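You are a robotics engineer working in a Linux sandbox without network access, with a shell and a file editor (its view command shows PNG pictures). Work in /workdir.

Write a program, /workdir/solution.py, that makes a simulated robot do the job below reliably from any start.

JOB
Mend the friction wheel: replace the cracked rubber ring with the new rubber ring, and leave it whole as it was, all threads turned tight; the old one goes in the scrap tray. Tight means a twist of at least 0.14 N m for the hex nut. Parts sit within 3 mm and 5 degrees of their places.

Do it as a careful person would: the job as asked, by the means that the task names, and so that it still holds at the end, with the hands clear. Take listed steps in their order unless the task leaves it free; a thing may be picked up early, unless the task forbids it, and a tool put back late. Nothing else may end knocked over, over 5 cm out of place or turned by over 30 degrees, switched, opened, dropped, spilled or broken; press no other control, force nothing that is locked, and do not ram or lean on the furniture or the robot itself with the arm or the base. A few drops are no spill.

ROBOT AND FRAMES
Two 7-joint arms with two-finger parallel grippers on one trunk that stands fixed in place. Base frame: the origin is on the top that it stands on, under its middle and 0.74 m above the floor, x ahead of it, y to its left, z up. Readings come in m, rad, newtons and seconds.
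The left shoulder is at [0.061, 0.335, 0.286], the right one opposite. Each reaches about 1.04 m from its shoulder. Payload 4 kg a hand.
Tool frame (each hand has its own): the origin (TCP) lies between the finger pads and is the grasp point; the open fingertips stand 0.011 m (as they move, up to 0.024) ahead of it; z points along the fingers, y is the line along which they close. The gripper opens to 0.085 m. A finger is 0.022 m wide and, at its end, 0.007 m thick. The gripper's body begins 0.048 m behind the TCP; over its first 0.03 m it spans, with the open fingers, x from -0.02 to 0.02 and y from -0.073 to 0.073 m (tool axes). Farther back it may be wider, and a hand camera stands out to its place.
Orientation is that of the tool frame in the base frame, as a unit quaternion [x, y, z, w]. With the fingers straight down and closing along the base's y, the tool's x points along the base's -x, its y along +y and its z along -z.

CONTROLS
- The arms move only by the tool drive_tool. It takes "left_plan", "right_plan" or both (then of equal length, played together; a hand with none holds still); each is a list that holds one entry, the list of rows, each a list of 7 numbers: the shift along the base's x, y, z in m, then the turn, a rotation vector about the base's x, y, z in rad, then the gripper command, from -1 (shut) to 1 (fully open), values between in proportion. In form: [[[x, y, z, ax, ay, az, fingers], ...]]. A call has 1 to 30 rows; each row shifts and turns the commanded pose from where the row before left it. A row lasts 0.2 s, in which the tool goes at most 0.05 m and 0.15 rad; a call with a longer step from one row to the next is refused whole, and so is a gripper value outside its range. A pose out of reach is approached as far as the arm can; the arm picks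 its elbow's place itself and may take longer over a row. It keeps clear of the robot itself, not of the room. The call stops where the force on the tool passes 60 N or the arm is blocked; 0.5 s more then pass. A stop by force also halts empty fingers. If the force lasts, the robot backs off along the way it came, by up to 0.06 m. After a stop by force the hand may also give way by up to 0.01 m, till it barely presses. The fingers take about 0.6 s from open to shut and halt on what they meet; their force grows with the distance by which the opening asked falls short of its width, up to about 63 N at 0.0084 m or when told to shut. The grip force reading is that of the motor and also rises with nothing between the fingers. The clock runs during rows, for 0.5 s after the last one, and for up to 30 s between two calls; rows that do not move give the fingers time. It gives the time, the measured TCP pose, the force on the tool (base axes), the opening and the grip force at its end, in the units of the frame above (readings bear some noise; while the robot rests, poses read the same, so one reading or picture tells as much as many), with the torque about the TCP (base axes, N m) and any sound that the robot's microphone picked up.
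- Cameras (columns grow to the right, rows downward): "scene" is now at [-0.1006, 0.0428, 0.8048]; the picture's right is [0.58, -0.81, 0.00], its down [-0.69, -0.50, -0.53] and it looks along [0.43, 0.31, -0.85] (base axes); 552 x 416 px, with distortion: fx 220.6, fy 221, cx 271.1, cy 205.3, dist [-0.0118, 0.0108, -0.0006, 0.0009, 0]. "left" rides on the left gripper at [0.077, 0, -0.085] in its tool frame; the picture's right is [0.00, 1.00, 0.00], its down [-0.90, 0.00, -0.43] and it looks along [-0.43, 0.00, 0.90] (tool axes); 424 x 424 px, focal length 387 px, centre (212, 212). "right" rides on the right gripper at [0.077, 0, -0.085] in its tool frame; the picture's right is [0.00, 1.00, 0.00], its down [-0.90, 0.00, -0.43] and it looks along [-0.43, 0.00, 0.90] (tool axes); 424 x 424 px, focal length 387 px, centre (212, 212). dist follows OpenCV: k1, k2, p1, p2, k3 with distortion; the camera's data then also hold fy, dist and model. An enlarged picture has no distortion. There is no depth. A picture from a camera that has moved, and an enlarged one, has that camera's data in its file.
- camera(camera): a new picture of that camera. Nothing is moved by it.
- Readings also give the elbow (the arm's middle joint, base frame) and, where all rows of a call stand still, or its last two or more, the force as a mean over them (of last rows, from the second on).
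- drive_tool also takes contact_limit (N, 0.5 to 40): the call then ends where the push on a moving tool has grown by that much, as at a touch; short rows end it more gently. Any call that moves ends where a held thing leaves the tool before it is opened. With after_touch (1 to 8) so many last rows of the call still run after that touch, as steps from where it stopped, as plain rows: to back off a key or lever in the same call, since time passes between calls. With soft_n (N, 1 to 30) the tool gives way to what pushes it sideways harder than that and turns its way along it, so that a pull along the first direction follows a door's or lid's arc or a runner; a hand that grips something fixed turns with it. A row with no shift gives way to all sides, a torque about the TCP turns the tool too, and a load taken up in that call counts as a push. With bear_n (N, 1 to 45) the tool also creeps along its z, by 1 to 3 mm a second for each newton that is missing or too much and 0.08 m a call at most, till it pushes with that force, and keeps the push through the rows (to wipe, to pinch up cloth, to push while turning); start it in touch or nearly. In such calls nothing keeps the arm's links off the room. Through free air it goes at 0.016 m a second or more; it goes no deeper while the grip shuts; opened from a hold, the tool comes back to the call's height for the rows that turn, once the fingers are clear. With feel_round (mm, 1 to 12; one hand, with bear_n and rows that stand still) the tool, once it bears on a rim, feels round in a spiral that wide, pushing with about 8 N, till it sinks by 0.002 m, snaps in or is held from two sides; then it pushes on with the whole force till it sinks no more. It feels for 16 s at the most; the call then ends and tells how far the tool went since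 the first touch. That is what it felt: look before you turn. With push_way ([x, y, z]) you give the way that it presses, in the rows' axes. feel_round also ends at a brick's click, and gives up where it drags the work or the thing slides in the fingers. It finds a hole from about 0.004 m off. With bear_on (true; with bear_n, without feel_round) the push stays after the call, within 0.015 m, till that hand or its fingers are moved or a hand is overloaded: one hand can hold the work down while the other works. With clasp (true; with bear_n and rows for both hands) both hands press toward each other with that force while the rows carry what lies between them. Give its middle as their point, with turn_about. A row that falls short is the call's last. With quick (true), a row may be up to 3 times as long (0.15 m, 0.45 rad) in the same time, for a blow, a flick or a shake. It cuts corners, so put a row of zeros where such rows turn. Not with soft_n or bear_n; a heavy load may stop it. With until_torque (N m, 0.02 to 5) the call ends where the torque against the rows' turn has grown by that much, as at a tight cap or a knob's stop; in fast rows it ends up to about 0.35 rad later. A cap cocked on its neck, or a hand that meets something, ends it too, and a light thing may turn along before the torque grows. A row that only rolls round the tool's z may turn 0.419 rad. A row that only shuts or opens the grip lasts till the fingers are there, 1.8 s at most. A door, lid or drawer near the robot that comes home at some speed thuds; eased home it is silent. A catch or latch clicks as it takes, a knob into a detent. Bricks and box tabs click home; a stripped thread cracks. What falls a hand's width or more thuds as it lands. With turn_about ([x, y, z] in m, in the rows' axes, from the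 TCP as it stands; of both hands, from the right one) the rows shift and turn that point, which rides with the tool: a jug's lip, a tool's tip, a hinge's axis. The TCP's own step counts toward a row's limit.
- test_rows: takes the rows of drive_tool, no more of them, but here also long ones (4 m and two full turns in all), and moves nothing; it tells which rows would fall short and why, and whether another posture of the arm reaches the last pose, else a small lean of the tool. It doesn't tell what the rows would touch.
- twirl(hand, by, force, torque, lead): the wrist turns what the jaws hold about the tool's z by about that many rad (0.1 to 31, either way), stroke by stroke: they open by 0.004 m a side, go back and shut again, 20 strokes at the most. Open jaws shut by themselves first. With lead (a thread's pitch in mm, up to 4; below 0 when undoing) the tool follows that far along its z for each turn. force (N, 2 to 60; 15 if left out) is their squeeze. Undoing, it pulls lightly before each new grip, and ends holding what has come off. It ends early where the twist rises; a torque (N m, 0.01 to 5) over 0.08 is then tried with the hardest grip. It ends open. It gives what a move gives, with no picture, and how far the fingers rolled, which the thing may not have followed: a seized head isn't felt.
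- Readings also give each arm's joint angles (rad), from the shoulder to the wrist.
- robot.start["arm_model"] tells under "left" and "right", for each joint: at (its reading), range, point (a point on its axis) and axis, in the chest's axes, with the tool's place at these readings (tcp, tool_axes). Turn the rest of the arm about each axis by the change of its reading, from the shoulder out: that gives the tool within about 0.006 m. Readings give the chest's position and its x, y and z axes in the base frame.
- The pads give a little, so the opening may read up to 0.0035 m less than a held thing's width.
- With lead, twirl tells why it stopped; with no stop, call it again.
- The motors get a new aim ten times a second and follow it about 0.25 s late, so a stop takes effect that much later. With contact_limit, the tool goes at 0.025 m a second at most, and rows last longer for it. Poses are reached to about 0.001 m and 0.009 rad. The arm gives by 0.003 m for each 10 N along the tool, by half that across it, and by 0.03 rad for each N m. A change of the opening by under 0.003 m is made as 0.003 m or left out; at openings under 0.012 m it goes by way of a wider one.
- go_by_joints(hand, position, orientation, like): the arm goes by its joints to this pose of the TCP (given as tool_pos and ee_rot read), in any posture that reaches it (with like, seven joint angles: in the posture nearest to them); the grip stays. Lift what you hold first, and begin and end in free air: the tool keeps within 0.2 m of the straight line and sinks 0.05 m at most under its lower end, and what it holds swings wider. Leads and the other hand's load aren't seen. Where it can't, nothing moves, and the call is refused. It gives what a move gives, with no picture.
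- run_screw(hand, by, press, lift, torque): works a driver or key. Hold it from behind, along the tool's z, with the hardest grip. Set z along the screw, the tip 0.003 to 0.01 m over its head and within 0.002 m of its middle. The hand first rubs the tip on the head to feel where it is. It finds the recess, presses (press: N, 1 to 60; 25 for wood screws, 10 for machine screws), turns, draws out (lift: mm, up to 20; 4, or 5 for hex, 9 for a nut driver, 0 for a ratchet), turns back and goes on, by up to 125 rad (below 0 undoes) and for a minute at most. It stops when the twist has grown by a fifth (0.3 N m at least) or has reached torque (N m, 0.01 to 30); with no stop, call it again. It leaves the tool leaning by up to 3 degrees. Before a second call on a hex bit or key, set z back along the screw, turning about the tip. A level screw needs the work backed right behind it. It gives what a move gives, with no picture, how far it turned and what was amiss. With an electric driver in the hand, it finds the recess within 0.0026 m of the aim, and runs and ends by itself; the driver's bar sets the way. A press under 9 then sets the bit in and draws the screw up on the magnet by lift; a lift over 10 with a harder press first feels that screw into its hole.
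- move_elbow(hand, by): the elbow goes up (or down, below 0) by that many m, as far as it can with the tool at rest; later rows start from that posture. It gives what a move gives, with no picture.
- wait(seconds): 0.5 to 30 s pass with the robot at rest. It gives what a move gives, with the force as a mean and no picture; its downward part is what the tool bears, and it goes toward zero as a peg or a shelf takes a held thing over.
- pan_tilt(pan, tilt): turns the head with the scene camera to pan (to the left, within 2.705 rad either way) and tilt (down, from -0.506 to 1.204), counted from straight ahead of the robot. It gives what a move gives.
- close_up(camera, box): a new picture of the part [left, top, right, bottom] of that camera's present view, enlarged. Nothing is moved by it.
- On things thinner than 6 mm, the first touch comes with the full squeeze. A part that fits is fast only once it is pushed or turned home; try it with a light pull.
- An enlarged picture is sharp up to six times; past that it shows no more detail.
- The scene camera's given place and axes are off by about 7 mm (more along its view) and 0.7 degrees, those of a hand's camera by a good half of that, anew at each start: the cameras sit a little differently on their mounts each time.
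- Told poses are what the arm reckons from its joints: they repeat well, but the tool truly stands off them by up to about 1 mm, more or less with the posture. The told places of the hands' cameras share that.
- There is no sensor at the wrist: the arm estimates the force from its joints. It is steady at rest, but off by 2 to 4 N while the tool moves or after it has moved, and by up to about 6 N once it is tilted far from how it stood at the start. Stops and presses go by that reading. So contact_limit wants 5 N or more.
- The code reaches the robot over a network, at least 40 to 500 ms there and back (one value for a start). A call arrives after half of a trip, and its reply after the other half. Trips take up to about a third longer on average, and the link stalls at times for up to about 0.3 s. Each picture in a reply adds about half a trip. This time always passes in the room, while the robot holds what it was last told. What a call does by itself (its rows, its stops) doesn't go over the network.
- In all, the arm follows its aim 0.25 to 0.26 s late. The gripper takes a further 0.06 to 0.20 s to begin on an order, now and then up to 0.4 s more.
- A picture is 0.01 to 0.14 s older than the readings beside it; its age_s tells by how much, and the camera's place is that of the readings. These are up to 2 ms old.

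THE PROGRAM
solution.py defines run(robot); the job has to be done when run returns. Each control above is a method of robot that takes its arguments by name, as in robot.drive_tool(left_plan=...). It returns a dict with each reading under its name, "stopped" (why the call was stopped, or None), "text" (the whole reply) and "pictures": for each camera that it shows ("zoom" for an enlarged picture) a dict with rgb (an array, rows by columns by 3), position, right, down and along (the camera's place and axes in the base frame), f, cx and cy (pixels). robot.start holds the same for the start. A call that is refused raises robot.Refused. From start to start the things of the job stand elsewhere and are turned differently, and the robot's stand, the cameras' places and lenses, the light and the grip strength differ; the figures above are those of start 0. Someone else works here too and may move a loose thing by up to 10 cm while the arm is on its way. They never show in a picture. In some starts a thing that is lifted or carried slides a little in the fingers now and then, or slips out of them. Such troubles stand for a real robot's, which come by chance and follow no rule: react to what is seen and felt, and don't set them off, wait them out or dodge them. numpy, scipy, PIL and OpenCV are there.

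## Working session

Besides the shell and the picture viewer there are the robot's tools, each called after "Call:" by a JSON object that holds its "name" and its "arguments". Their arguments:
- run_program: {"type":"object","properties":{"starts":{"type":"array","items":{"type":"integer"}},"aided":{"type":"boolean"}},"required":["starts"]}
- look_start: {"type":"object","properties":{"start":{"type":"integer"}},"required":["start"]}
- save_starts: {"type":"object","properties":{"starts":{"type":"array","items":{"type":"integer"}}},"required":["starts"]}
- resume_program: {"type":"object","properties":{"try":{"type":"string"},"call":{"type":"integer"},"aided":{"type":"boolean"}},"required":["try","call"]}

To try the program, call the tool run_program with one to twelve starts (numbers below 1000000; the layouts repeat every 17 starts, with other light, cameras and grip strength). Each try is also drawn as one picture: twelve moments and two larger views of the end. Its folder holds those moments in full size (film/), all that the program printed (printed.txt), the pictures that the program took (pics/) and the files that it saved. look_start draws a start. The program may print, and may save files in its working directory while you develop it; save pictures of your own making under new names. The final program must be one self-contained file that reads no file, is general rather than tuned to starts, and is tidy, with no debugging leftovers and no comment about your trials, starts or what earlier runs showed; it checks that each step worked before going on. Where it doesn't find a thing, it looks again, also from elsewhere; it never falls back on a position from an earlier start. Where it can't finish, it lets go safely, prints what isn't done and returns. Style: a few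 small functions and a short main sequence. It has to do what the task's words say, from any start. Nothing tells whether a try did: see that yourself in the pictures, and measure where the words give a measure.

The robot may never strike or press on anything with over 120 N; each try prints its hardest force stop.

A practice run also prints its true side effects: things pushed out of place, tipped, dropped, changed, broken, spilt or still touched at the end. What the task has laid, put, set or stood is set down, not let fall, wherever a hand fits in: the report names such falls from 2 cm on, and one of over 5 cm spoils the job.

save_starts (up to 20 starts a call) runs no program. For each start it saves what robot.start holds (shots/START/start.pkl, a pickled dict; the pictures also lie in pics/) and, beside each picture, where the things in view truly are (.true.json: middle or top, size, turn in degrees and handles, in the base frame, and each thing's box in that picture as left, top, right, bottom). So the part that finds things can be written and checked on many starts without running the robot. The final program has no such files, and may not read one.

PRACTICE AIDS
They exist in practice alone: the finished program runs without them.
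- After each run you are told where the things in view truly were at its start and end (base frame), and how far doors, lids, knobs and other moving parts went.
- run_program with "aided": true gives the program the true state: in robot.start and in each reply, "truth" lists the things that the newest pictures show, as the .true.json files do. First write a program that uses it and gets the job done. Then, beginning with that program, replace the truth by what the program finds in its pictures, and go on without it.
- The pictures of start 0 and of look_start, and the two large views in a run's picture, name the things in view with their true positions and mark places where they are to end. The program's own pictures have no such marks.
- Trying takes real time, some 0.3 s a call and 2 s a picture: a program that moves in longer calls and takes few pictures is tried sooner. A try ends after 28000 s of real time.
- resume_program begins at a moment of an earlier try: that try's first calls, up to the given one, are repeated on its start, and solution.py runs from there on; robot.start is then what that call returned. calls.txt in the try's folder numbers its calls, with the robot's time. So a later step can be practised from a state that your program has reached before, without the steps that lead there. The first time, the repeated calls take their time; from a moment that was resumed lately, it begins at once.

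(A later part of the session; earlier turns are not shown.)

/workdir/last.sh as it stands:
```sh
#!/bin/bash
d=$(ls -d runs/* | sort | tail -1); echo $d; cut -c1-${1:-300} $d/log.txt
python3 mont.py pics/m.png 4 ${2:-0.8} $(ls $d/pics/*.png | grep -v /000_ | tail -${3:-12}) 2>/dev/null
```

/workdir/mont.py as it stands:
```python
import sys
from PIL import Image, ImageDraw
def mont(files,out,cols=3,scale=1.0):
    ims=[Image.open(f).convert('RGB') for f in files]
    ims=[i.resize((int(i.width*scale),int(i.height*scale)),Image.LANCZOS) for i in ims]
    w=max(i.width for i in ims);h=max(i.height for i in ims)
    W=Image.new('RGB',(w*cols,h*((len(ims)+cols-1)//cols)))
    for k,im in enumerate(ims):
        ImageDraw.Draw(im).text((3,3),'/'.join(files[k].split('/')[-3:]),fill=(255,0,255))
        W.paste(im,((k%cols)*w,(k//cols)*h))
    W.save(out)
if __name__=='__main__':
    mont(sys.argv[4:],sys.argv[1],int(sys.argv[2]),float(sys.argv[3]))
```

View /workdir/pics/m.png

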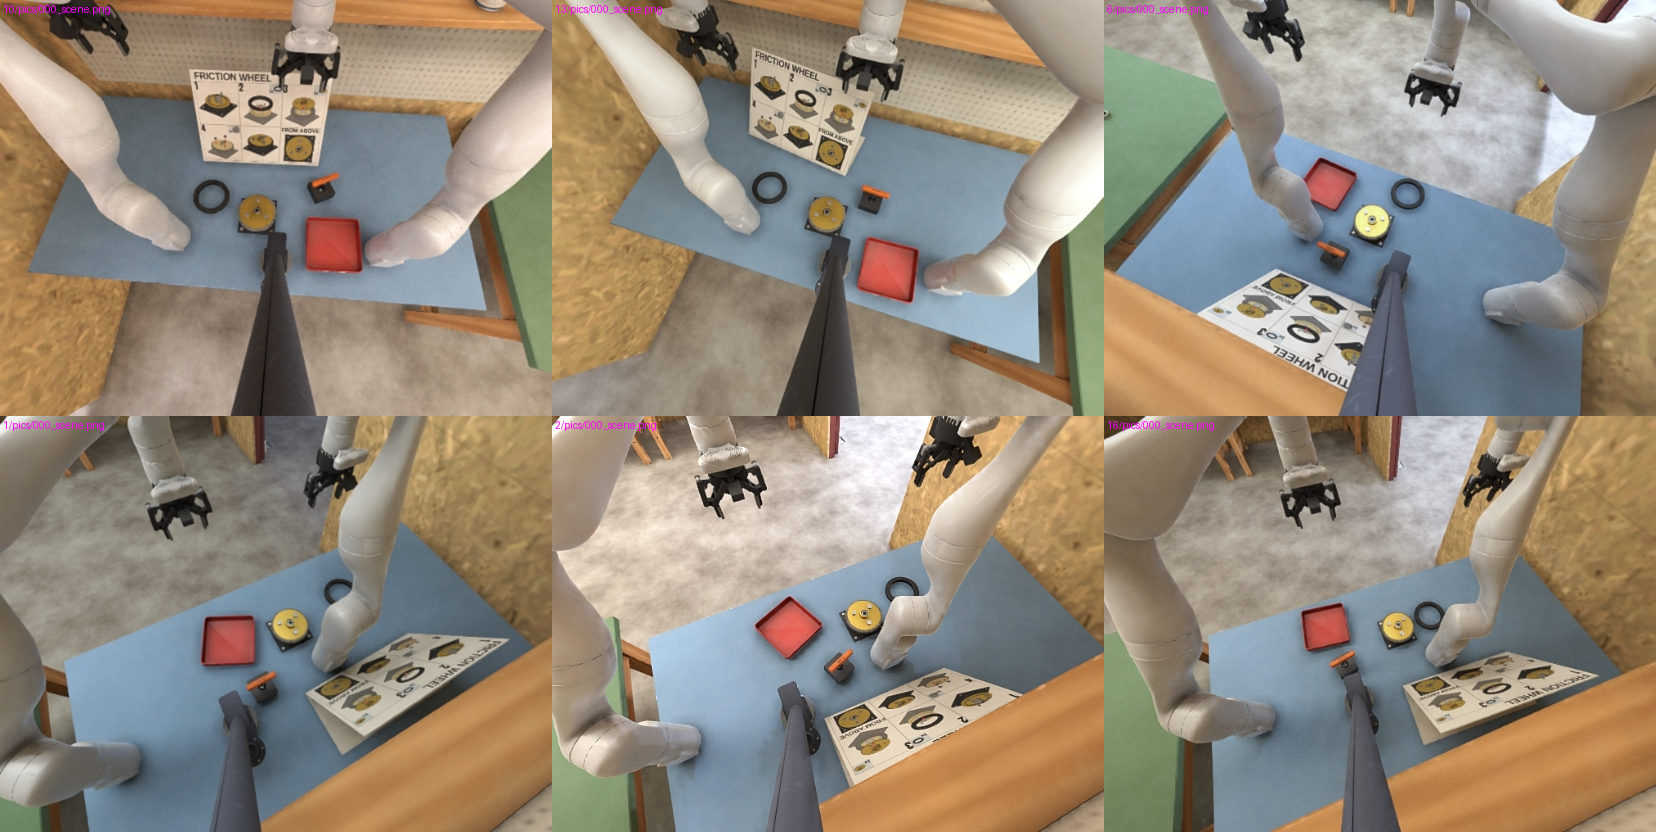

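```bash
cd /workdir && cat > ortho.py <<'E'
import pickle,numpy as np,cv2
def project(p,P):
    d=P-p['position']; z=d@p['along']; x=d@p['right']/z; y=d@p['down']/z
    if 'dist' in p:
        k1,k2,p1,p2,k3=p['dist']; r=x*x+y*y; g=1+k1*r+k2*r*r
        x,y=x*g+2*p1*x*y+p2*(r+2*x*x), y*g+p1*(r+2*y*y)+2*p2*x*y
    return np.where(z>0,p['cx']+p['f']*x,-9),p['cy']+p.get('fy',p['f'])*y
def ortho(p,z=0,res=0.004,xr=(0.7,-0.3),yr=(0.95,-0.95)):
    X,Y=np.meshgrid(np.arange(*xr,-res),np.arange(*yr,-res),indexing='ij')
    u,v=project(p,np.stack([X,Y,0*X+z],-1))
    return cv2.remap(p['rgb'],u.astype('f'),v.astype('f'),cv2.INTER_LINEAR)
if __name__=='__main__':
    ims=[]
    for i in range(17):
        s=pickle.load(open(f'shots/{i}/start.pkl','rb'))
        o=ortho(s['pictures']['scene']).copy()
        for x in np.arange(-0.2,0.7,0.2):
            for y in np.arange(-0.8,0.9,0.2): cv2.circle(o,(int((0.95-y)/.004),int((0.7-x)/.004)),1,(255,0,255),-1)
        cv2.putText(o,str(i),(5,20),0,0.7,(255,255,0),2); ims.append(o)
    ims+= [0*o]*3
    cv2.imwrite('pics/m.png',np.vstack([np.hstack(ims[k:k+4]) for k in range(0,20,4)])[...,::-1])
E
python3 ortho.py
```

```text
(no output)
```

View /workdir/pics/m.png

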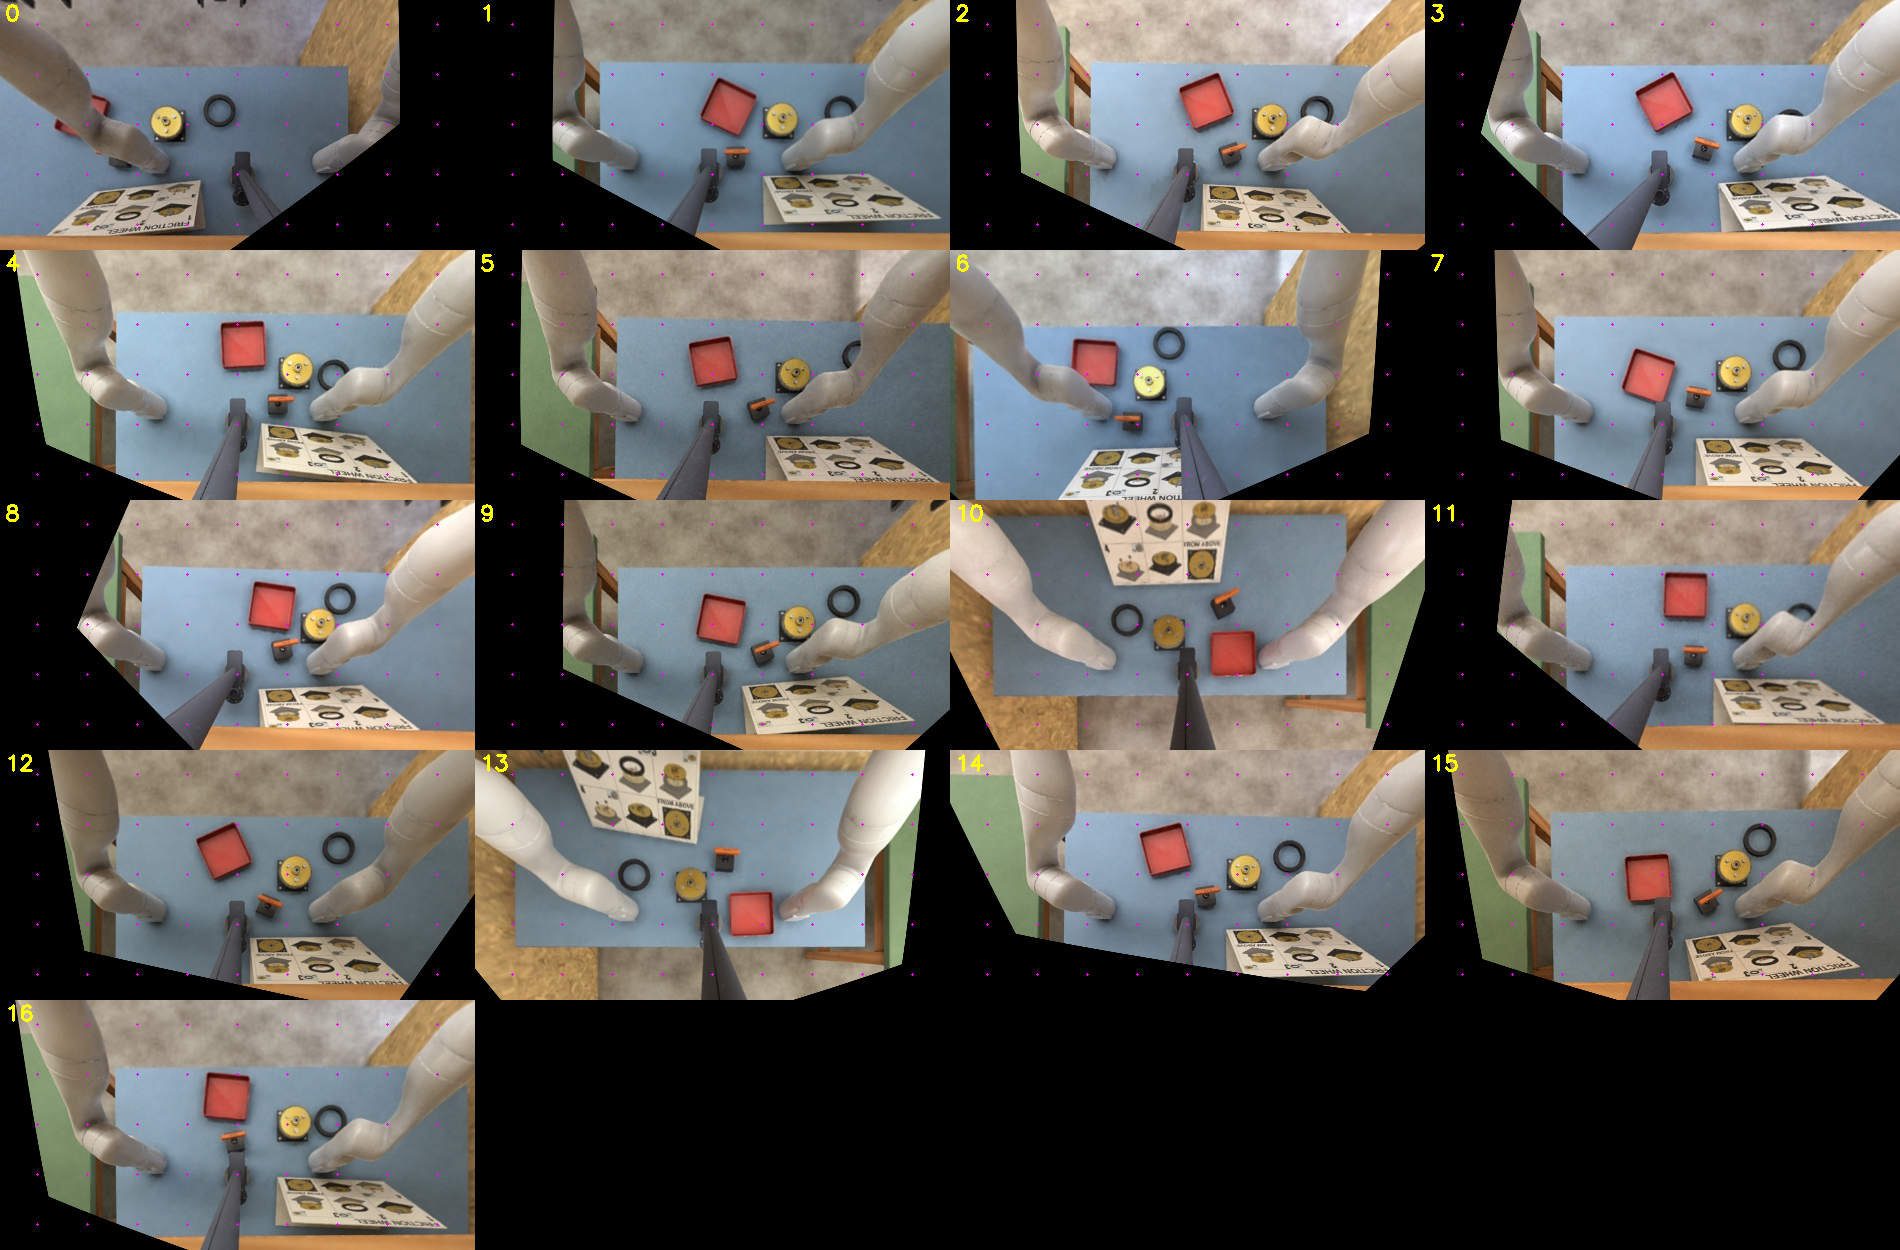

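```bash
cd /workdir && cat > core.py <<'E'
import math, builtins
import numpy as np
from scipy.spatial.transform import Rotation as Rot
_log=open('log.txt','w')
def print(*a,**k): builtins.print(*a,file=_log,flush=True)
np.set_printoptions(precision=4, suppress=True, linewidth=200)
D=math.radians
class Trouble(Exception): pass
def wrap(a,p=2*math.pi): return (a+p/2)%p-p/2
def at(xy,z): return np.array([xy[0],xy[1],z],float)
def ray(a): return np.array([math.cos(a),math.sin(a)])
def bearing(v): return math.atan2(v[1],v[0])
def attitude(yaw,lean): return Rot.from_euler('ZYX',[yaw,lean,math.pi])
def head(r): return ' | '.join(l for l in r['text'].split('\n') if not l.startswith(('left_','right_','left joints','right joints','chest','head','clock','stops so far')))
class Hand:
    def __init__(s,robot,side):
        s.robot,s.side=robot,side
        s.shoulder=np.array([0.061,0.335 if side=='left' else -0.335])
        s.tip=np.zeros(3); s.state=robot.start if 'clock' in robot.start else robot.wait(seconds=0.5)
        s.width=s.read('gripper_width'); s.quiet=False
        s.yaw=bearing(s.read('tool_pos')[:2]-s.shoulder)+s.read('joint angles')[6]*(-1 if side=='left' else 1)
        s.sync()
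    def read(s,name): return np.array(s.state[f'{s.side}_{name}'])
    def sync(s):
        s.pos,s.rot=s.read('tool_pos'),Rot.from_quat(s.read('ee_rot'))
        yaw,s.lean,_=s.rot.as_euler('ZYX'); s.yaw+=wrap(yaw-s.yaw)
    @property
    def point(s): return s.pos+s.rot.apply(s.tip)
    @property
    def real(s): return s.read('tool_pos')+Rot.from_quat(s.read('ee_rot')).apply(s.tip)
    def natural(s,yaw,xy):
        a=bearing(xy[:2]-s.shoulder); return a+wrap(yaw-a)
    def plan(s,legs,step,turn):
        now=np.array([*s.point,s.yaw,s.lean]); pos,rot,width=s.pos,s.rot,s.width; rows=[]
        for leg in legs:
            goal=np.array([*leg.get('point',now[:3]),leg.get('yaw',now[3]),leg.get('lean',now[4])]); width=leg.get('width',width)
            sweep=math.hypot(*(goal-now)[3:])
            n=max(1,math.ceil(max(sweep/turn,(np.linalg.norm((goal-now)[:3])+sweep*np.linalg.norm(s.tip))/step)))
            for k in range(1,n+1):
                q=now+(goal-now)*k/n; r=attitude(*q[3:]); p=q[:3]-r.apply(s.tip)
                rows.append([*map(float,p-pos),*map(float,(r*rot.inv()).as_rotvec()),float(np.clip(width/0.0425-1,-1,1))]); pos,rot=p,r
            now=goal
        return rows,(pos,rot,now[3],now[4],width)
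    def can(s,*legs):
        r=s.robot.test_rows(**{s.side+'_plan':[s.plan(legs,0.4,1.2)[0]]}); s.why=r['text']
        return 'fall short' not in r['text']
    def go(s,*legs,step=0.04,turn=0.13,tag='',**opt):
        rows,goal=s.plan(legs,step,turn)
        for i in range(0,len(rows),30):
            s.state=s.robot.drive_tool(**{s.side+'_plan':[rows[i:i+30]]},**opt)
            if s.state['stopped']: break
        s.pos,s.rot,s.yaw,s.lean,s.width=goal
        e=(s.read('tool_pos')-s.pos)*1000; er=np.degrees((Rot.from_quat(s.read('ee_rot'))*s.rot.inv()).as_rotvec())
        if not s.quiet or head(s.state): print(tag,s.side[0],'t=%.0f'%s.state['clock'],'pt',s.real,'e',e.round(1),'er',er.round(1),'yaw %.0f'%math.degrees(s.yaw),'F',s.read('force'),'Tz',s.read('ft_torque')[2],'w',s.read('gripper_width'),'gf',s.read('grasp_force'),'q7',s.read('joint angles')[6],head(s.state)[:200])
        stopped=s.state['stopped']
        if stopped or 'bear_n' in opt or 'out of reach' in s.state['text']: s.sync()
        if 'out of reach' in s.state['text'] or stopped and not {'contact_limit','bear_n','until_torque'}&set(opt): raise Trouble(head(s.state))
        return bool(stopped)
    def snap(s,names=()):
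        r=s.robot.camera(camera=s.side); s.truth=r.get('truth',[])
        if names: print('   TRUE',*[(t['name'][:7],t.get('centre'),t['yaw'],t.get('tilt')) for t in s.truth if t['name'] in names])
        return r['pictures'][s.side]
    def thing(s,name): return [t for t in s.truth if t['name']==name]
E
cat > solution.py <<'E'
import sys; sys.path.insert(0,'/workdir')
from core import *
ALL=('hex nut','side plate','cracked rubber ring','new rubber ring')
def stroke(H,p,yaw,way,S=0.009,O=0.019):
    p1=p+[0,0,way*0.00125/6]
    return [dict(width=S),dict(point=p1,yaw=yaw+way*D(30)),{},dict(width=O),dict(yaw=yaw-way*D(30)),{}],p1
def run(robot):
    W=np.array([0.2,-0.22]); L=Hand(robot,'left'); R=Hand(robot,'right')
    try: job(robot,W,L,R)
    except Trouble as e: print('TROUBLE',e)
def job(robot,W,L,R):
    L.go(dict(point=[0.35,0.3,0.3],yaw=0))
    R.go(dict(point=[0.3,-0.15,0.25],yaw=D(69)))
    S=np.array([0.074,-0.117])
    R.go(dict(point=at(S,0.16),lean=D(25),width=0.04),{}); R.snap(('wrench stand','nut wrench','wrench')); print([t['name'] for t in R.truth])
    R.go(dict(point=at(S,0.097)),{},step=0.02); R.snap()
    R.go(dict(width=0),{},{}); R.snap()
    R.tip=R.rot.inv().apply(at(S,0.006)-R.pos)
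    R.go(dict(point=at(S,0.08)),step=0.01); R.snap()
    azs=(60,-60,180)
    for az in azs:
        n=W+0.035*ray(D(az))
        R.go(dict(point=at(n,0.08),yaw=D(0)),{}); R.go(dict(point=at(n,0.064)),{}); R.snap(('hex nut',))
        R.go(dict(point=at(n,0.049)),step=0.003,contact_limit=7,tag='down')
        R.go(dict(yaw=D(60)),{},turn=0.07,bear_n=8,push_way=[0,0,-1],tag='turn')
        R.go(dict(point=at(n,0.08)),step=0.01); R.snap(('hex nut',))
    R.go(dict(point=at(S,0.08),yaw=D(69)),{}); R.go(dict(point=at(S,0.042)),{}); R.snap()
    R.go(dict(point=at(S,0.003)),step=0.004,contact_limit=7,tag='stand')
    R.go(dict(width=0.04),{}); R.tip=np.zeros(3); R.go(dict(point=at(S,0.18))); R.snap()
    R.go(dict(point=[0.3,-0.2,0.28],lean=0),dict(point=[0.3,-0.62,0.33],yaw=0))
    H=L; H.tip=np.array([0,0,0.0245])
    H.go(dict(point=at(W,0.12),yaw=0))
    for i,(az,yaw) in enumerate(((60,60),(-60,-60),(180,0))):
        n=W+0.035*ray(D(az)); yaw=D(yaw); p=at(n,0.0515)
        H.go(dict(point=at(n,0.075),yaw=yaw,width=0.019),{});H.go(dict(point=p),{},step=0.01)
        H.go(dict(width=0.009),dict(yaw=yaw+D(30)),{},tag='first'); H.go(dict(width=0.019),dict(yaw=yaw-D(30)),{})
        t0=H.state['clock']; H.quiet=True
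        for k in range(11):
            legs=[]
            for j in range(3): l,p=stroke(H,p,yaw,1); legs+=l
            H.quiet=k%5>0
            H.go(*legs,turn=0.36,quick=True)
        print('time',H.state['clock']-t0); H.quiet=False
        for k in range(6):
            l,p=stroke(H,p,yaw,1); H.go(*l[:3],turn=0.36,quick=True)
            held=H.go(dict(point=p+[0,0,0.006]),step=0.002,contact_limit=7,tag='pull%d'%k)
            H.snap(('hex nut',))
            if not held: break
            H.go(dict(point=p),{},*l[3:])
        H.go(dict(point=at(n,0.08)))
        spot=np.array([0.36-0.045*i,-0.11])
        H.go(dict(point=at(spot,0.08),yaw=0),dict(point=at(spot,0.01)),{})
        H.go(dict(point=at(spot,-0.004)),step=0.003,contact_limit=7,tag='set')
        H.go(dict(width=0.03),{},dict(point=at(spot,0.08))); H.snap(('hex nut',))
    H.go(dict(point=at(W,0.085),yaw=0,width=0.045),{},tag='PLATE'); H.snap(ALL)
    H.go(dict(point=at(W,0.051)),{},step=0.01)
    H.go(dict(width=0.02),{},{}); H.snap()
    H.go(dict(point=at(W,0.085)),step=0.004,contact_limit=15); H.snap(ALL)
    spot=np.array([0.345,-0.24])
    H.go(dict(point=at(spot,0.085)),dict(point=at(spot,0.012)),{}); H.go(dict(point=at(spot,-0.004)),step=0.003,contact_limit=7,tag='set')
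    H.go(dict(width=0.05),{},dict(point=at(spot,0.10),width=0.085)); H.snap(ALL)
    H.go(dict(point=at(W,0.10))); H.snap(ALL)
    H.go(dict(point=at(W+[0.045,0],0.07),lean=0.6)); H.snap()
    H.go(dict(point=at(W,0.10),lean=0))
E
```

```text
(no output)
```

Call:
{"name": "run_program", "arguments": {"starts": [12], "aided": true}}

```text
start 12: the program ran to its end; ended at 408 s after 110 calls; force stops 0; side effects: fw nut0 is still touched; picture: runs/016_start12/film.png
truly, at the start (base frame, m): new rubber ring middle [0.309, -0.401, 0.007], turned 178.0 degrees; side plate middle [0.2, -0.22, 0.056], turned 90.0 degrees; hex nut middle [0.165, -0.22, 0.055], turned 90.0 degrees; hex nut middle [0.217, -0.25, 0.055], turned 90.0 degrees; hex nut middle [0.217, -0.19, 0.055], turned 90.0 degrees; cracked rubber ring middle [0.2, -0.22, 0.04], turned 90.0 degrees; scrap top [0.288, 0.053, 0.004], turned 115.0 degrees; scrap tray middle [0.288, 0.053, 0.015], turned 115.0 degrees
truly, at the end (base frame, m): new rubber ring middle [0.309, -0.401, 0.007], turned 178.0 degrees; side plate middle [0.2, -0.22, 0.056], turned 90.0 degrees; hex nut middle [0.36, -0.111, 0.005], turned 30.0 degrees; cracked rubber ring middle [0.2, -0.22, 0.04], turned 90.0 degrees; socket wrench middle [0.074, -0.117, 0.057], turned 67.0 degrees; wrench stand middle [0.074, -0.117, 0.019], turned 69.0 degrees; leaflet middle [-0.142, -0.261, 0.133], turned 91.0 degrees; scrap tray middle [0.288, 0.053, 0.015], turned 115.0 degrees
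```

```bash
cd /workdir && ./last.sh 260 0.8 12
```

```text
runs/016_start12
 l t=6 pt [0.3512 0.3007 0.2993] e [ 1.2  0.7 -0.7] er [-0.  -0.1 -0.1] yaw 0 F [ 1.4 -1.1  1.9] Tz -0.2 w 0.0851 gf 0.2 q7 -0.115 
 r t=14 pt [ 0.2985 -0.1489  0.2485] e [-1.5  1.1 -1.5] er [-0.2  0.1  0.1] yaw 69 F [ 0.5 -0.5 -0.3] Tz -0.01 w 0.0851 gf 0.0 q7 0.576 
 r t=16 pt [ 0.0725 -0.1164  0.1582] e [-1.5  0.6 -1.8] er [-0.1 -0.1 -0.1] yaw 69 F [ 0.  -0.9  1. ] Tz -0.09 w 0.0399 gf 0.1 q7 -0.14 
   TRUE ('wrench ', [0.074, -0.117, 0.019], 69.0, 0)
['new rubber ring', 'side plate', 'hex nut', 'hex nut', 'hex nut', 'cracked rubber ring', 'scrap', 'socket wrench', 'wrench stand', 'leaflet', 'scrap tray']
 r t=17 pt [ 0.0727 -0.1159  0.0951] e [-1.3  1.1 -1.9] er [-0.1  0.  -0.1] yaw 69 F [-0.5 -0.4  3.3] Tz 0.05 w 0.0399 gf 0.0 q7 -0.101 
 r t=19 pt [ 0.0728 -0.1159  0.0952] e [-1.2  1.1 -1.8] er [-0.1 -0.1 -0.1] yaw 69 F [ 0.  -0.6  3.5] Tz 0.05 w 0.0155 gf 63.4 q7 -0.103 
 r t=21 pt [ 0.0728 -0.1158  0.0779] e [-1.3  1.2 -2.1] er [-0.  -0.1 -0.1] yaw 69 F [-0.8 -1.9 -1.4] Tz -0.12 w 0.0155 gf 62.9 q7 -0.136 
 r t=24 pt [ 0.217  -0.1892  0.0783] e [-0.6  0.5 -1.7] er [ 0. -0. -0.] yaw 0 F [ 0.1 -0.2 -1.4] Tz -0.04 w 0.0155 gf 63.2 q7 -0.166 
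 r t=25 pt [ 0.2161 -0.1891  0.0622] e [-1.3  0.6 -1.8] er [0.  0.1 0.1] yaw 0 F [-0.2 -0.5  0.1] Tz -0.02 w 0.0155 gf 62.9 q7 -0.136 
   TRUE ('hex nut', [0.165, -0.22, 0.055], 90.0, 0) ('hex nut', [0.217, -0.25, 0.055], 90.0, 0) ('hex nut', [0.217, -0.19, 0.055], 90.0, 0)
down r t=26 pt [ 0.2163 -0.189   0.058 ] e [-1.1  0.7  9. ] er [0.  0.1 0.1] yaw 0 F [ 0.2 -1.5  2.8] Tz -0.02 w 0.0155 gf 62.8 q7 -0.127 stopped in row 4 (right hand): the force on the tool changed by as much as was asked; the commanded pose now lies on the r
turn r t=30 pt [ 0.2176 -0.1897  0.0538] e [ 0.8 -0.3 -4.2] er [-0.3 -0.4 -0.6] yaw 60 F [ 2.5 -4.3  8.1] Tz -0.28 w 0.0155 gf 62.8 q7 0.204 
 r t=31 pt [ 0.2157 -0.1889  0.0778] e [-1.1  0.3 -2.2] er [0.3 0.5 0.4] yaw 59 F [-0.4 -0.7 -1.8] Tz -0.12 w 0.0155 gf 63.3 q7 0.222 
   TRUE ('hex nut', [0.165, -0.22, 0.055], 91.0, 0) ('hex nut', [0.217, -0.25, 0.055], 90.0, 0) ('hex nut', [0.217, -0.19, 0.055], 113.0, 0)
 r t=34 pt [ 0.2174 -0.2495  0.0779] e [-0.4  0.5 -2.1] er [ 0.2 -0.2  0.4] yaw 0 F [-0.2  0.1 -1.2] Tz -0.06 w 0.0155 gf 62.5 q7 -0.038 
 r t=35 pt [ 0.2171 -0.2492  0.0617] e [-0.7  0.7 -2.3] er [ 0.2 -0.2  0.5] yaw 0 F [-1.4 -1.5 -0.4] Tz 0.01 w 0.0155 gf 62.7 q7 -0.009 
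   TRUE ('hex nut', [0.165, -0.22, 0.055], 91.0, 0) ('hex nut', [0.217, -0.25, 0.055], 90.0, 0) ('hex nut', [0.217, -0.19, 0.055], 113.0, 0)
down r t=36 pt [ 0.2173 -0.2493  0.0582] e [-0.5  0.6  9.2] er [ 0.2 -0.2  0.5] yaw 0 F [-0.8 -1.   2.1] Tz 0.07 w 0.0155 gf 62.6 q7 -0.002 stopped in row 4 (right hand): the force on the tool changed by as much as was asked; the commanded pose now lies on the
turn r t=40 pt [ 0.2177 -0.2502  0.0572] e [ 0.4 -0.5 -1. ] er [-0.3 -0.   0. ] yaw 60 F [ 0.4 -2.6  8.4] Tz -0.04 w 0.0155 gf 62.5 q7 0.284 
 r t=41 pt [ 0.2162 -0.2488  0.0786] e [-0.9  0.6 -1.4] er [0.6 0.2 0.1] yaw 60 F [-0.5 -0.5 -0.3] Tz -0.13 w 0.0155 gf 62.6 q7 0.3 
   TRUE ('hex nut', [0.165, -0.22, 0.055], 91.0, 0) ('hex nut', [0.217, -0.25, 0.055], 92.0, 0) ('hex nut', [0.217, -0.19, 0.055], 113.0, 0)
 r t=44 pt [ 0.1652 -0.2195  0.0782] e [ 0.   0.3 -1.8] er [ 0.1 -0.1  0.1] yaw 0 F [-0.3  0.8 -0.8] Tz 0.13 w 0.0155 gf 62.8 q7 -0.215 
 r t=44 pt [ 0.1649 -0.2193  0.0618] e [-0.5  0.3 -2.2] er [ 0.2 -0.2 -0. ] yaw 0 F [ 1.5  0.3 -0.6] Tz 0.11 w 0.0155 gf 63.0 q7 -0.178 
   TRUE ('hex nut', [0.165, -0.22, 0.055], 91.0, 0) ('hex nut', [0.217, -0.25, 0.055], 92.0, 0) ('hex nut', [0.217, -0.19, 0.055], 113.0, 0)
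down r t=46 pt [ 0.1644 -0.2192  0.0582] e [-0.8  0.6  9.2] er [ 0.1 -0.1  0.1] yaw 0 F [ 0.8 -0.1  1.8] Tz 0.08 w 0.0155 gf 62.7 q7 -0.171 stopped in row 3 (right hand): the force on the tool changed by as much as was asked; the commanded pose now lies on the
turn r t=50 pt [ 0.1656 -0.2201  0.0549] e [ 0.9 -0.7 -3.3] er [-0.1 -0.2 -0.2] yaw 60 F [ 1.6 -2.1  7.3] Tz -0.21 w 0.0155 gf 62.6 q7 0.096 
 r t=51 pt [ 0.164  -0.22    0.0789] e [-0.6  0.1 -1.1] er [-0.1  0.2  0.2] yaw 60 F [-0.9 -1.  -1. ] Tz 0.01 w 0.0155 gf 62.9 q7 0.108 
   TRUE ('hex nut', [0.165, -0.22, 0.055], 114.0, 0) ('hex nut', [0.217, -0.25, 0.055], 92.0, 0) ('hex nut', [0.217, -0.19, 0.055], 113.0, 0)
 r t=52 pt [ 0.0719 -0.1159  0.0785] e [-1.4  0.9 -1.5] er [0.1 0.4 0. ] yaw 69 F [-1.4 -0.7 -0.4] Tz 0.06 w 0.0155 gf 62.5 q7 -0.18 
 r t=53 pt [ 0.0723 -0.1166  0.0409] e [-1.   0.2 -1.1] er [0.1 0.4 0. ] yaw 69 F [-1.6 -0.1  0. ] Tz 0.1 w 0.0155 gf 62.6 q7 -0.182 
stand r t=55 pt [ 0.0733 -0.1163  0.0334] e [-0.3  0.5 30.4] er [ 0.1  0.2 -0. ] yaw 69 F [-0.2 -0.2 -1.5] Tz -0.07 w 0.0155 gf 62.4 q7 -0.185 stopped in row 4 (right hand): the force on the tool changed by as much as was asked; the commanded pose now lies on 
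 r t=56 pt [ 0.0723 -0.1159  0.0332] e [-0.6  0.3 -0.2] er [ 0.1  0.2 -0.1] yaw 69 F [ 0.4 -0.7  0. ] Tz -0.08 w 0.0403 gf 0.1 q7 -0.188 
 r t=57 pt [ 0.0732 -0.117   0.1809] e [-0.8  0.   0.9] er [ 0.4  0.2 -0.2] yaw 69 F [-0.5 -0.9 -0.5] Tz -0.07 w 0.0403 gf 0.0 q7 -0.188 
 r t=62 pt [ 0.2999 -0.6203  0.3299] e [-0.1 -0.3 -0.1] er [ 0.2 -0.1  0.1] yaw 0 F [ 0.6 -0.9  0. ] Tz 0.1 w 0.0403 gf 0.1 q7 1.148 
 l t=66 pt [ 0.202  -0.2201  0.1195] e [ 2.  -0.1 -0.5] er [-0.1 -0.1 -0.1] yaw 0 F [ 0.7 -0.6 -0.3] Tz -0.02 w 0.0851 gf 0.0 q7 -1.248 
 l t=69 pt [ 0.2175 -0.1902  0.073 ] e [-0.  -0.7 -2. ] er [ 0.4 -0.  -0.1] yaw 60 F [-0.7  1.1  0.9] Tz -0.14 w 0.0195 gf 0.1 q7 -2.082 
 l t=71 pt [ 0.2179 -0.1892  0.0502] e [ 0.4  0.3 -1.3] er [ 0.4 -0.  -0.1] yaw 60 F [ 1.  -0.9  2.3] Tz -0.05 w 0.0195 gf 0.1 q7 -2.058 
first l t=73 pt [ 0.2176 -0.1894  0.0504] e [ 0.1  0.2 -1.1] er [ 0.2  0.1 -0.2] yaw 90 F [-2.6  0.6  1.1] Tz -0.1 w 0.0129 gf 28.4 q7 -2.492 
 l t=76 pt [ 0.2182 -0.1897  0.0505] e [ 0.7 -0.1 -1. ] er [ 0.2 -0.2 -0.2] yaw 30 F [1.4 0.5 1.2] Tz -0.12 w 0.0191 gf 0.0 q7 -1.63 
 l t=84 pt [ 0.2183 -0.1905  0.0515] e [ 0.8 -0.8 -0.6] er [ 0.1 -0.2 -0.3] yaw 30 F [0.1 0.2 1.8] Tz -0.17 w 0.0191 gf 0.1 q7 -1.623 
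 l t=126 pt [ 0.2189 -0.1902  0.0559] e [ 1.3 -0.5  0.7] er [-0.  -0.2 -0.3] yaw 30 F [-0.4 -0.2  0.3] Tz -0.12 w 0.0191 gf 0.1 q7 -1.637 
 l t=168 pt [ 0.218  -0.1901  0.0605] e [ 0.5 -0.4  2.1] er [ 0.1 -0.1 -0.1] yaw 30 F [0.3 0.6 0.6] Tz -0.16 w 0.0191 gf 0.0 q7 -1.651 
time 92.19999999999999
 l t=170 pt [ 0.2173 -0.1894  0.0605] e [-0.2  0.1  1.9] er [0.4 0.1 0.1] yaw 90 F [-1.3  2.9 -0.4] Tz -0.14 w 0.0129 gf 30.8 q7 -2.258 
pull0 l t=171 pt [ 0.2174 -0.1895  0.0605] e [-0.1  0.1 -4.1] er [0.2 0.1 0.1] yaw 90 F [-0.7  2.4 -0.7] Tz -0.15 w 0.0129 gf 30.2 q7 -2.258 stopped in row 3 (left hand): the force on the tool changed by as much as was asked; the commanded pose now lies on the
   TRUE ('hex nut', [0.165, -0.22, 0.055], 114.0, 0) ('hex nut', [0.217, -0.25, 0.055], 92.0, 0) ('hex nut', [0.217, -0.19, 0.062], 0.0, 0)
 l t=175 pt [ 0.2185 -0.19    0.0588] e [ 1.  -0.3  0.2] er [-0.   0.1 -0.3] yaw 30 F [-0.3  1.6  1.1] Tz -0.2 w 0.0191 gf 0.1 q7 -1.342 
 l t=177 pt [ 0.2174 -0.1892  0.0591] e [-0.1  0.4  0.3] er [0.2 0.1 0. ] yaw 90 F [-1.2  5.2  1.3] Tz -0.04 w 0.0129 gf 31.1 q7 -2.197 
pull1 l t=178 pt [ 0.2174 -0.1892  0.0591] e [-0.1  0.4 -5.7] er [ 0.2  0.1 -0.1] yaw 90 F [-0.6  3.6  1.2] Tz 0.0 w 0.0129 gf 30.1 q7 -2.197 stopped in row 4 (left hand): the force on the tool changed by as much as was asked; the commanded pose now lies on th
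   TRUE ('hex nut', [0.165, -0.22, 0.055], 114.0, 0) ('hex nut', [0.217, -0.25, 0.055], 92.0, 0) ('hex nut', [0.217, -0.19, 0.062], 60.0, 0)
 l t=182 pt [ 0.2181 -0.191   0.0591] e [ 0.7 -1.3  0.3] er [-0.1  0.2 -0.1] yaw 30 F [ 1.1  1.  -0.5] Tz -0.15 w 0.0191 gf 0.0 q7 -1.274 
 l t=184 pt [ 0.2176 -0.19    0.0591] e [ 0.2 -0.2  0.1] er [-0.2  0.2 -0.3] yaw 90 F [-0.5  3.2  3.2] Tz -0.01 w 0.0129 gf 30.0 q7 -2.194 
pull2 l t=185 pt [ 0.2181 -0.1908  0.0653] e [ 0.6 -0.9  0.3] er [-0.4  0.  -0.3] yaw 90 F [-0.8  1.   1. ] Tz 0.02 w 0.0129 gf 30.3 q7 -2.197 
   TRUE ('hex nut', [0.165, -0.22, 0.055], 114.0, 0) ('hex nut', [0.217, -0.25, 0.055], 92.0, 0) ('hex nut', [0.218, -0.191, 0.069], 120.0, 0)
 l t=186 pt [ 0.2184 -0.1907  0.0802] e [ 0.8 -0.9  0.2] er [-0.2 -0.2 -0.3] yaw 90 F [0.  1.9 0.6] Tz -0.28 w 0.0129 gf 30.4 q7 -2.217 
 l t=190 pt [ 0.3608 -0.1112  0.0099] e [ 0.9 -1.2 -0.1] er [-0.1  0.2  0.1] yaw 0 F [-0.5  1.7  1.2] Tz -0.23 w 0.0129 gf 30.3 q7 -0.487 
set l t=192 pt [ 0.3609 -0.1115  0.0016] e [ 1.  -1.5  5.6] er [-0.1  0.2 -0.2] yaw 0 F [-1.   0.1  1.4] Tz 0.01 w 0.0129 gf 30.7 q7 -0.466 stopped in row 5 (left hand): the force on the tool changed by as much as was asked; the commanded pose now lies on the 
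 l t=193 pt [ 0.3596 -0.1098  0.0805] e [-0.4  0.3  0.5] er [-0.2 -0.1 -0. ] yaw -0 F [0.3 0.1 2.1] Tz -0.17 w 0.0304 gf 0.1 q7 -0.532 
   TRUE ('hex nut', [0.165, -0.22, 0.055], 114.0, 0) ('hex nut', [0.217, -0.25, 0.055], 92.0, 0) ('hex nut', [0.36, -0.111, 0.005], 30.0, 0)
 l t=196 pt [ 0.2184 -0.2504  0.0742] e [ 0.9 -0.1 -0.8] er [ 0.1 -0.1  0.3] yaw -60 F [1.5 2.5 2.1] Tz -0.26 w 0.0191 gf 0.0 q7 -0.026 
 l t=197 pt [ 0.2177 -0.2499  0.0505] e [ 0.2  0.4 -1. ] er [0.  0.  0.4] yaw -60 F [-1.3  0.   2.5] Tz -0.08 w 0.0191 gf 0.1 q7 -0.009 
first l t=199 pt [ 0.2175 -0.2509  0.0513] e [ 0.1 -0.5 -0.2] er [-0.2  0.2 -0.3] yaw -30 F [-2.9 -1.3  1.6] Tz -0.26 w 0.0149 gf 40.1 q7 -0.463 
 l t=202 pt [ 0.2181 -0.2497  0.0509] e [ 0.5  0.6 -0.6] er [ 0.  -0.2  0.2] yaw -90 F [0.7 1.7 0.8] Tz -0.07 w 0.0188 gf 0.0 q7 0.45 
 l t=211 pt [ 0.2187 -0.2506  0.0525] e [ 1.2 -0.3  0.4] er [ 0.1 -0.1  0.2] yaw -90 F [-0.4  1.3  1.9] Tz -0.12 w 0.0188 gf 0.0 q7 0.447 
 l t=255 pt [ 0.2182 -0.2499  0.0567] e [0.8 0.5 1.5] er [-0.2  0.3  0.2] yaw -90 F [0.4 1.2 2.5] Tz -0.04 w 0.0188 gf 0.1 q7 0.436 
 l t=299 pt [ 0.2181 -0.2499  0.0617] e [0.6 0.4 3.3] er [ 0.1 -0.1  0.2] yaw -90 F [-0.8  1.3  1.2] Tz -0.09 w 0.0191 gf 0.1 q7 0.41 
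time 97.1
 l t=301 pt [ 0.2175 -0.2502  0.0612] e [0.1 0.2 2.6] er [-0.3  0.2  0.1] yaw -30 F [0.8 0.9 1. ] Tz -0.11 w 0.0083 gf 0.0 q7 -0.26 
pull0 l t=302 pt [ 0.2178 -0.2501  0.0674] e [0.4 0.3 2.8] er [-0.3  0.2 -0. ] yaw -30 F [0.  1.2 0.7] Tz -0.11 w 0.0083 gf 0.1 q7 -0.262 
   TRUE ('hex nut', [0.165, -0.22, 0.055], 114.0, 0) ('hex nut', [0.217, -0.25, 0.055], 92.0, 0) ('hex nut', [0.36, -0.111, 0.005], 30.0, 0)
 l t=303 pt [ 0.2183 -0.2503  0.0825] e [0.9 0.1 2.5] er [-0.3  0.2 -0. ] yaw -30 F [ 0.3 -0.3  0.4] Tz 0.03 w 0.0083 gf 0.1 q7 -0.274 
 l t=305 pt [ 0.3158 -0.1093  0.0126] e [0.8 0.7 2.6] er [-0.   0.1  0.2] yaw 0 F [-0.6  1.5  0.9] Tz -0.15 w 0.0083 gf 0.0 q7 -0.281 
set l t=307 pt [ 0.3159 -0.1097  0.0001] e [0.9 0.3 4.1] er [-0.1  0.1  0.2] yaw 0 F [ 0.5 -0.2  5.4] Tz -0.04 w 0.0083 gf 0.1 q7 -0.271 
 l t=308 pt [ 0.3152 -0.11    0.0829] e [0.2 0.1 2.9] er [-0.2  0.   0.2] yaw 0 F [ 0.1  1.4 -1.5] Tz -0.15 w 0.0304 gf 0.1 q7 -0.344 
   TRUE ('hex nut', [0.165, -0.22, 0.055], 114.0, 0) ('hex nut', [0.217, -0.25, 0.055], 92.0, 0) ('hex nut', [0.36, -0.111, 0.005], 30.0, 0)
 l t=311 pt [ 0.165  -0.2201  0.0776] e [ 0.  -0.1  2.6] er [-0.1  0.   0.2] yaw 0 F [ 0.1 -0.5  1.4] Tz -0.13 w 0.0191 gf 0.1 q7 -0.869 
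 l t=312 pt [ 0.1654 -0.2196  0.0544] e [0.4 0.5 2.9] er [-0.2  0.   0.3] yaw 0 F [0.9 0.3 2. ] Tz -0.17 w 0.0191 gf 0.0 q7 -0.885 
first l t=314 pt [ 0.1653 -0.2201  0.0546] e [0.2 0.  3.1] er [-0.3 -0.2 -0.1] yaw 30 F [-0.2 -1.8  1.4] Tz -0.12 w 0.0132 gf 29.8 q7 -1.391 
 l t=317 pt [ 0.1655 -0.2196  0.0549] e [0.4 0.4 3.4] er [ 0.1 -0.1  0.3] yaw -30 F [0.  1.6 1.8] Tz -0.15 w 0.0191 gf 0.0 q7 -0.501 
 l t=326 pt [ 0.1658 -0.2195  0.0557] e [0.7 0.5 3.6] er [ 0.1 -0.3 -0. ] yaw -30 F [-1.5  0.2  0.8] Tz -0.07 w 0.0191 gf 0.0 q7 -0.785 
 l t=367 pt [ 0.1656 -0.2201  0.0603] e [ 0.5 -0.1  5.1] er [-0.1 -0.2 -0.2] yaw -30 F [0.7 2.6 1.8] Tz -0.15 w 0.0191 gf 0.1 q7 -0.798 
 l t=408 pt [ 0.1661 -0.2193  0.067 ] e [1.1 0.7 8.6] er [ 0.   0.1 37.9] yaw -30 F [2.1 1.2 1.5] Tz -0.08 w 0.0079 gf 0.0 q7 -1.168 stopped in row 23 (left hand): the held thing left the tool; the commanded pose is now the measured one
TROUBLE stopped in row 23 (left hand): the held thing left the tool; the commanded pose is now the measured one
```

```bash
cd /workdir && cat > solution.py <<'E'
import sys; sys.path.insert(0,'/workdir')
from core import *
ALL=('hex nut','side plate','cracked rubber ring','new rubber ring')
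def run(robot):
    W=np.array([0.2,-0.22]); L=Hand(robot,'left'); R=Hand(robot,'right')
    try: job(robot,W,L,R)
    except Trouble as e: print('TROUBLE',e)
def settle(H,n=3,**leg):
    leg={**dict(point=H.point,yaw=H.yaw,lean=H.lean),**leg}
    for k in range(n):
        H.sync(); H.go(leg,{},tag='  settle%d'%k)
def job(robot,W,L,R):
    L.go(dict(point=[0.35,0.3,0.3],yaw=0))
    R.go(dict(point=[0.3,-0.15,0.25],yaw=D(69)))
    S=np.array([0.074,-0.117])
    settle(R,4,point=at(S,0.16),lean=D(25),width=0.04); R.snap()
    settle(R,4,point=at(S,0.097))
    R.go(dict(width=0),{},{}); R.snap(); R.sync()
    R.tip=R.rot.inv().apply(at(S,0.006)-R.pos)
    R.go(dict(point=at(S,0.08)),step=0.01); R.snap()
    for az,off in ((60,(0,0)),(-60,(0.001,0)),(180,(0,0.002))):
        n=W+0.035*ray(D(az))+off
        R.go(dict(point=at(n,0.08),yaw=D(0)),{}); settle(R,3,point=at(n,0.064),lean=D(25)); R.snap(('hex nut',))
        R.go(dict(point=at(n,0.049)),step=0.003,contact_limit=7,tag='down')
        if R.real[2]>0.054: R.go({},{},{},bear_n=8,feel_round=3,push_way=[0,0,-1],tag='feel')
        for k in range(3):
            R.go(dict(yaw=D(20*k+20)),{},turn=0.07,bear_n=8,push_way=[0,0,-1],tag='turn')
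        R.go(dict(point=at(n,0.08)),step=0.01); R.snap(('hex nut',))
    R.go(dict(point=at(S,0.08),yaw=D(69)),{}); settle(R,3,point=at(S,0.042),lean=D(25)); R.snap()
    R.go(dict(point=at(S,0.003)),step=0.004,contact_limit=7,tag='stand')
    R.go({},{},{},{},bear_n=6,push_way=[0,0,-1],tag='bear')
    R.go(dict(width=0.04),{}); R.tip=np.zeros(3); R.go(dict(point=at(S,0.18))); R.snap()
    R.go(dict(point=[0.3,-0.2,0.28],lean=0),dict(point=[0.3,-0.62,0.33],yaw=0))
    H=L; H.tip=np.array([0,0,0.0245])
    settle(H,5,point=at(W,0.12),yaw=0)
    settle(H,5,point=at(W,0.09),yaw=1)
    settle(H,5,point=at(W+0.03,0.09),yaw=-1)
E
```

```text
(no output)
```

Call:
{"name": "run_program", "arguments": {"starts": [12], "aided": true}}

```text
start 12: the program ran to its end; ended at 156 s after 78 calls; force stops 0; side effects: none; picture: runs/017_start12/film.png
truly, at the start (base frame, m): new rubber ring middle [0.309, -0.401, 0.007], turned 178.0 degrees; side plate middle [0.2, -0.22, 0.056], turned 90.0 degrees; hex nut middle [0.165, -0.22, 0.055], turned 90.0 degrees; hex nut middle [0.217, -0.25, 0.055], turned 90.0 degrees; hex nut middle [0.217, -0.19, 0.055], turned 90.0 degrees; cracked rubber ring middle [0.2, -0.22, 0.04], turned 90.0 degrees; scrap top [0.288, 0.053, 0.004], turned 115.0 degrees; scrap tray middle [0.288, 0.053, 0.015], turned 115.0 degrees
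truly, at the end (base frame, m): new rubber ring middle [0.309, -0.401, 0.007], turned 178.0 degrees; side plate middle [0.2, -0.22, 0.056], turned 90.0 degrees; hex nut middle [0.165, -0.22, 0.055], turned 115.0 degrees; hex nut middle [0.217, -0.19, 0.055], turned 116.0 degrees; cracked rubber ring middle [0.2, -0.22, 0.04], turned 90.0 degrees; scrap top [0.288, 0.053, 0.004], turned 115.0 degrees; socket wrench middle [0.073, -0.116, 0.057], turned 69.0 degrees; wrench stand middle [0.074, -0.117, 0.019], turned 69.0 degrees; scrap tray middle [0.288, 0.053, 0.015], turned 115.0 degrees; leaflet middle [-0.142, -0.261, 0.133], turned 91.0 degrees
```

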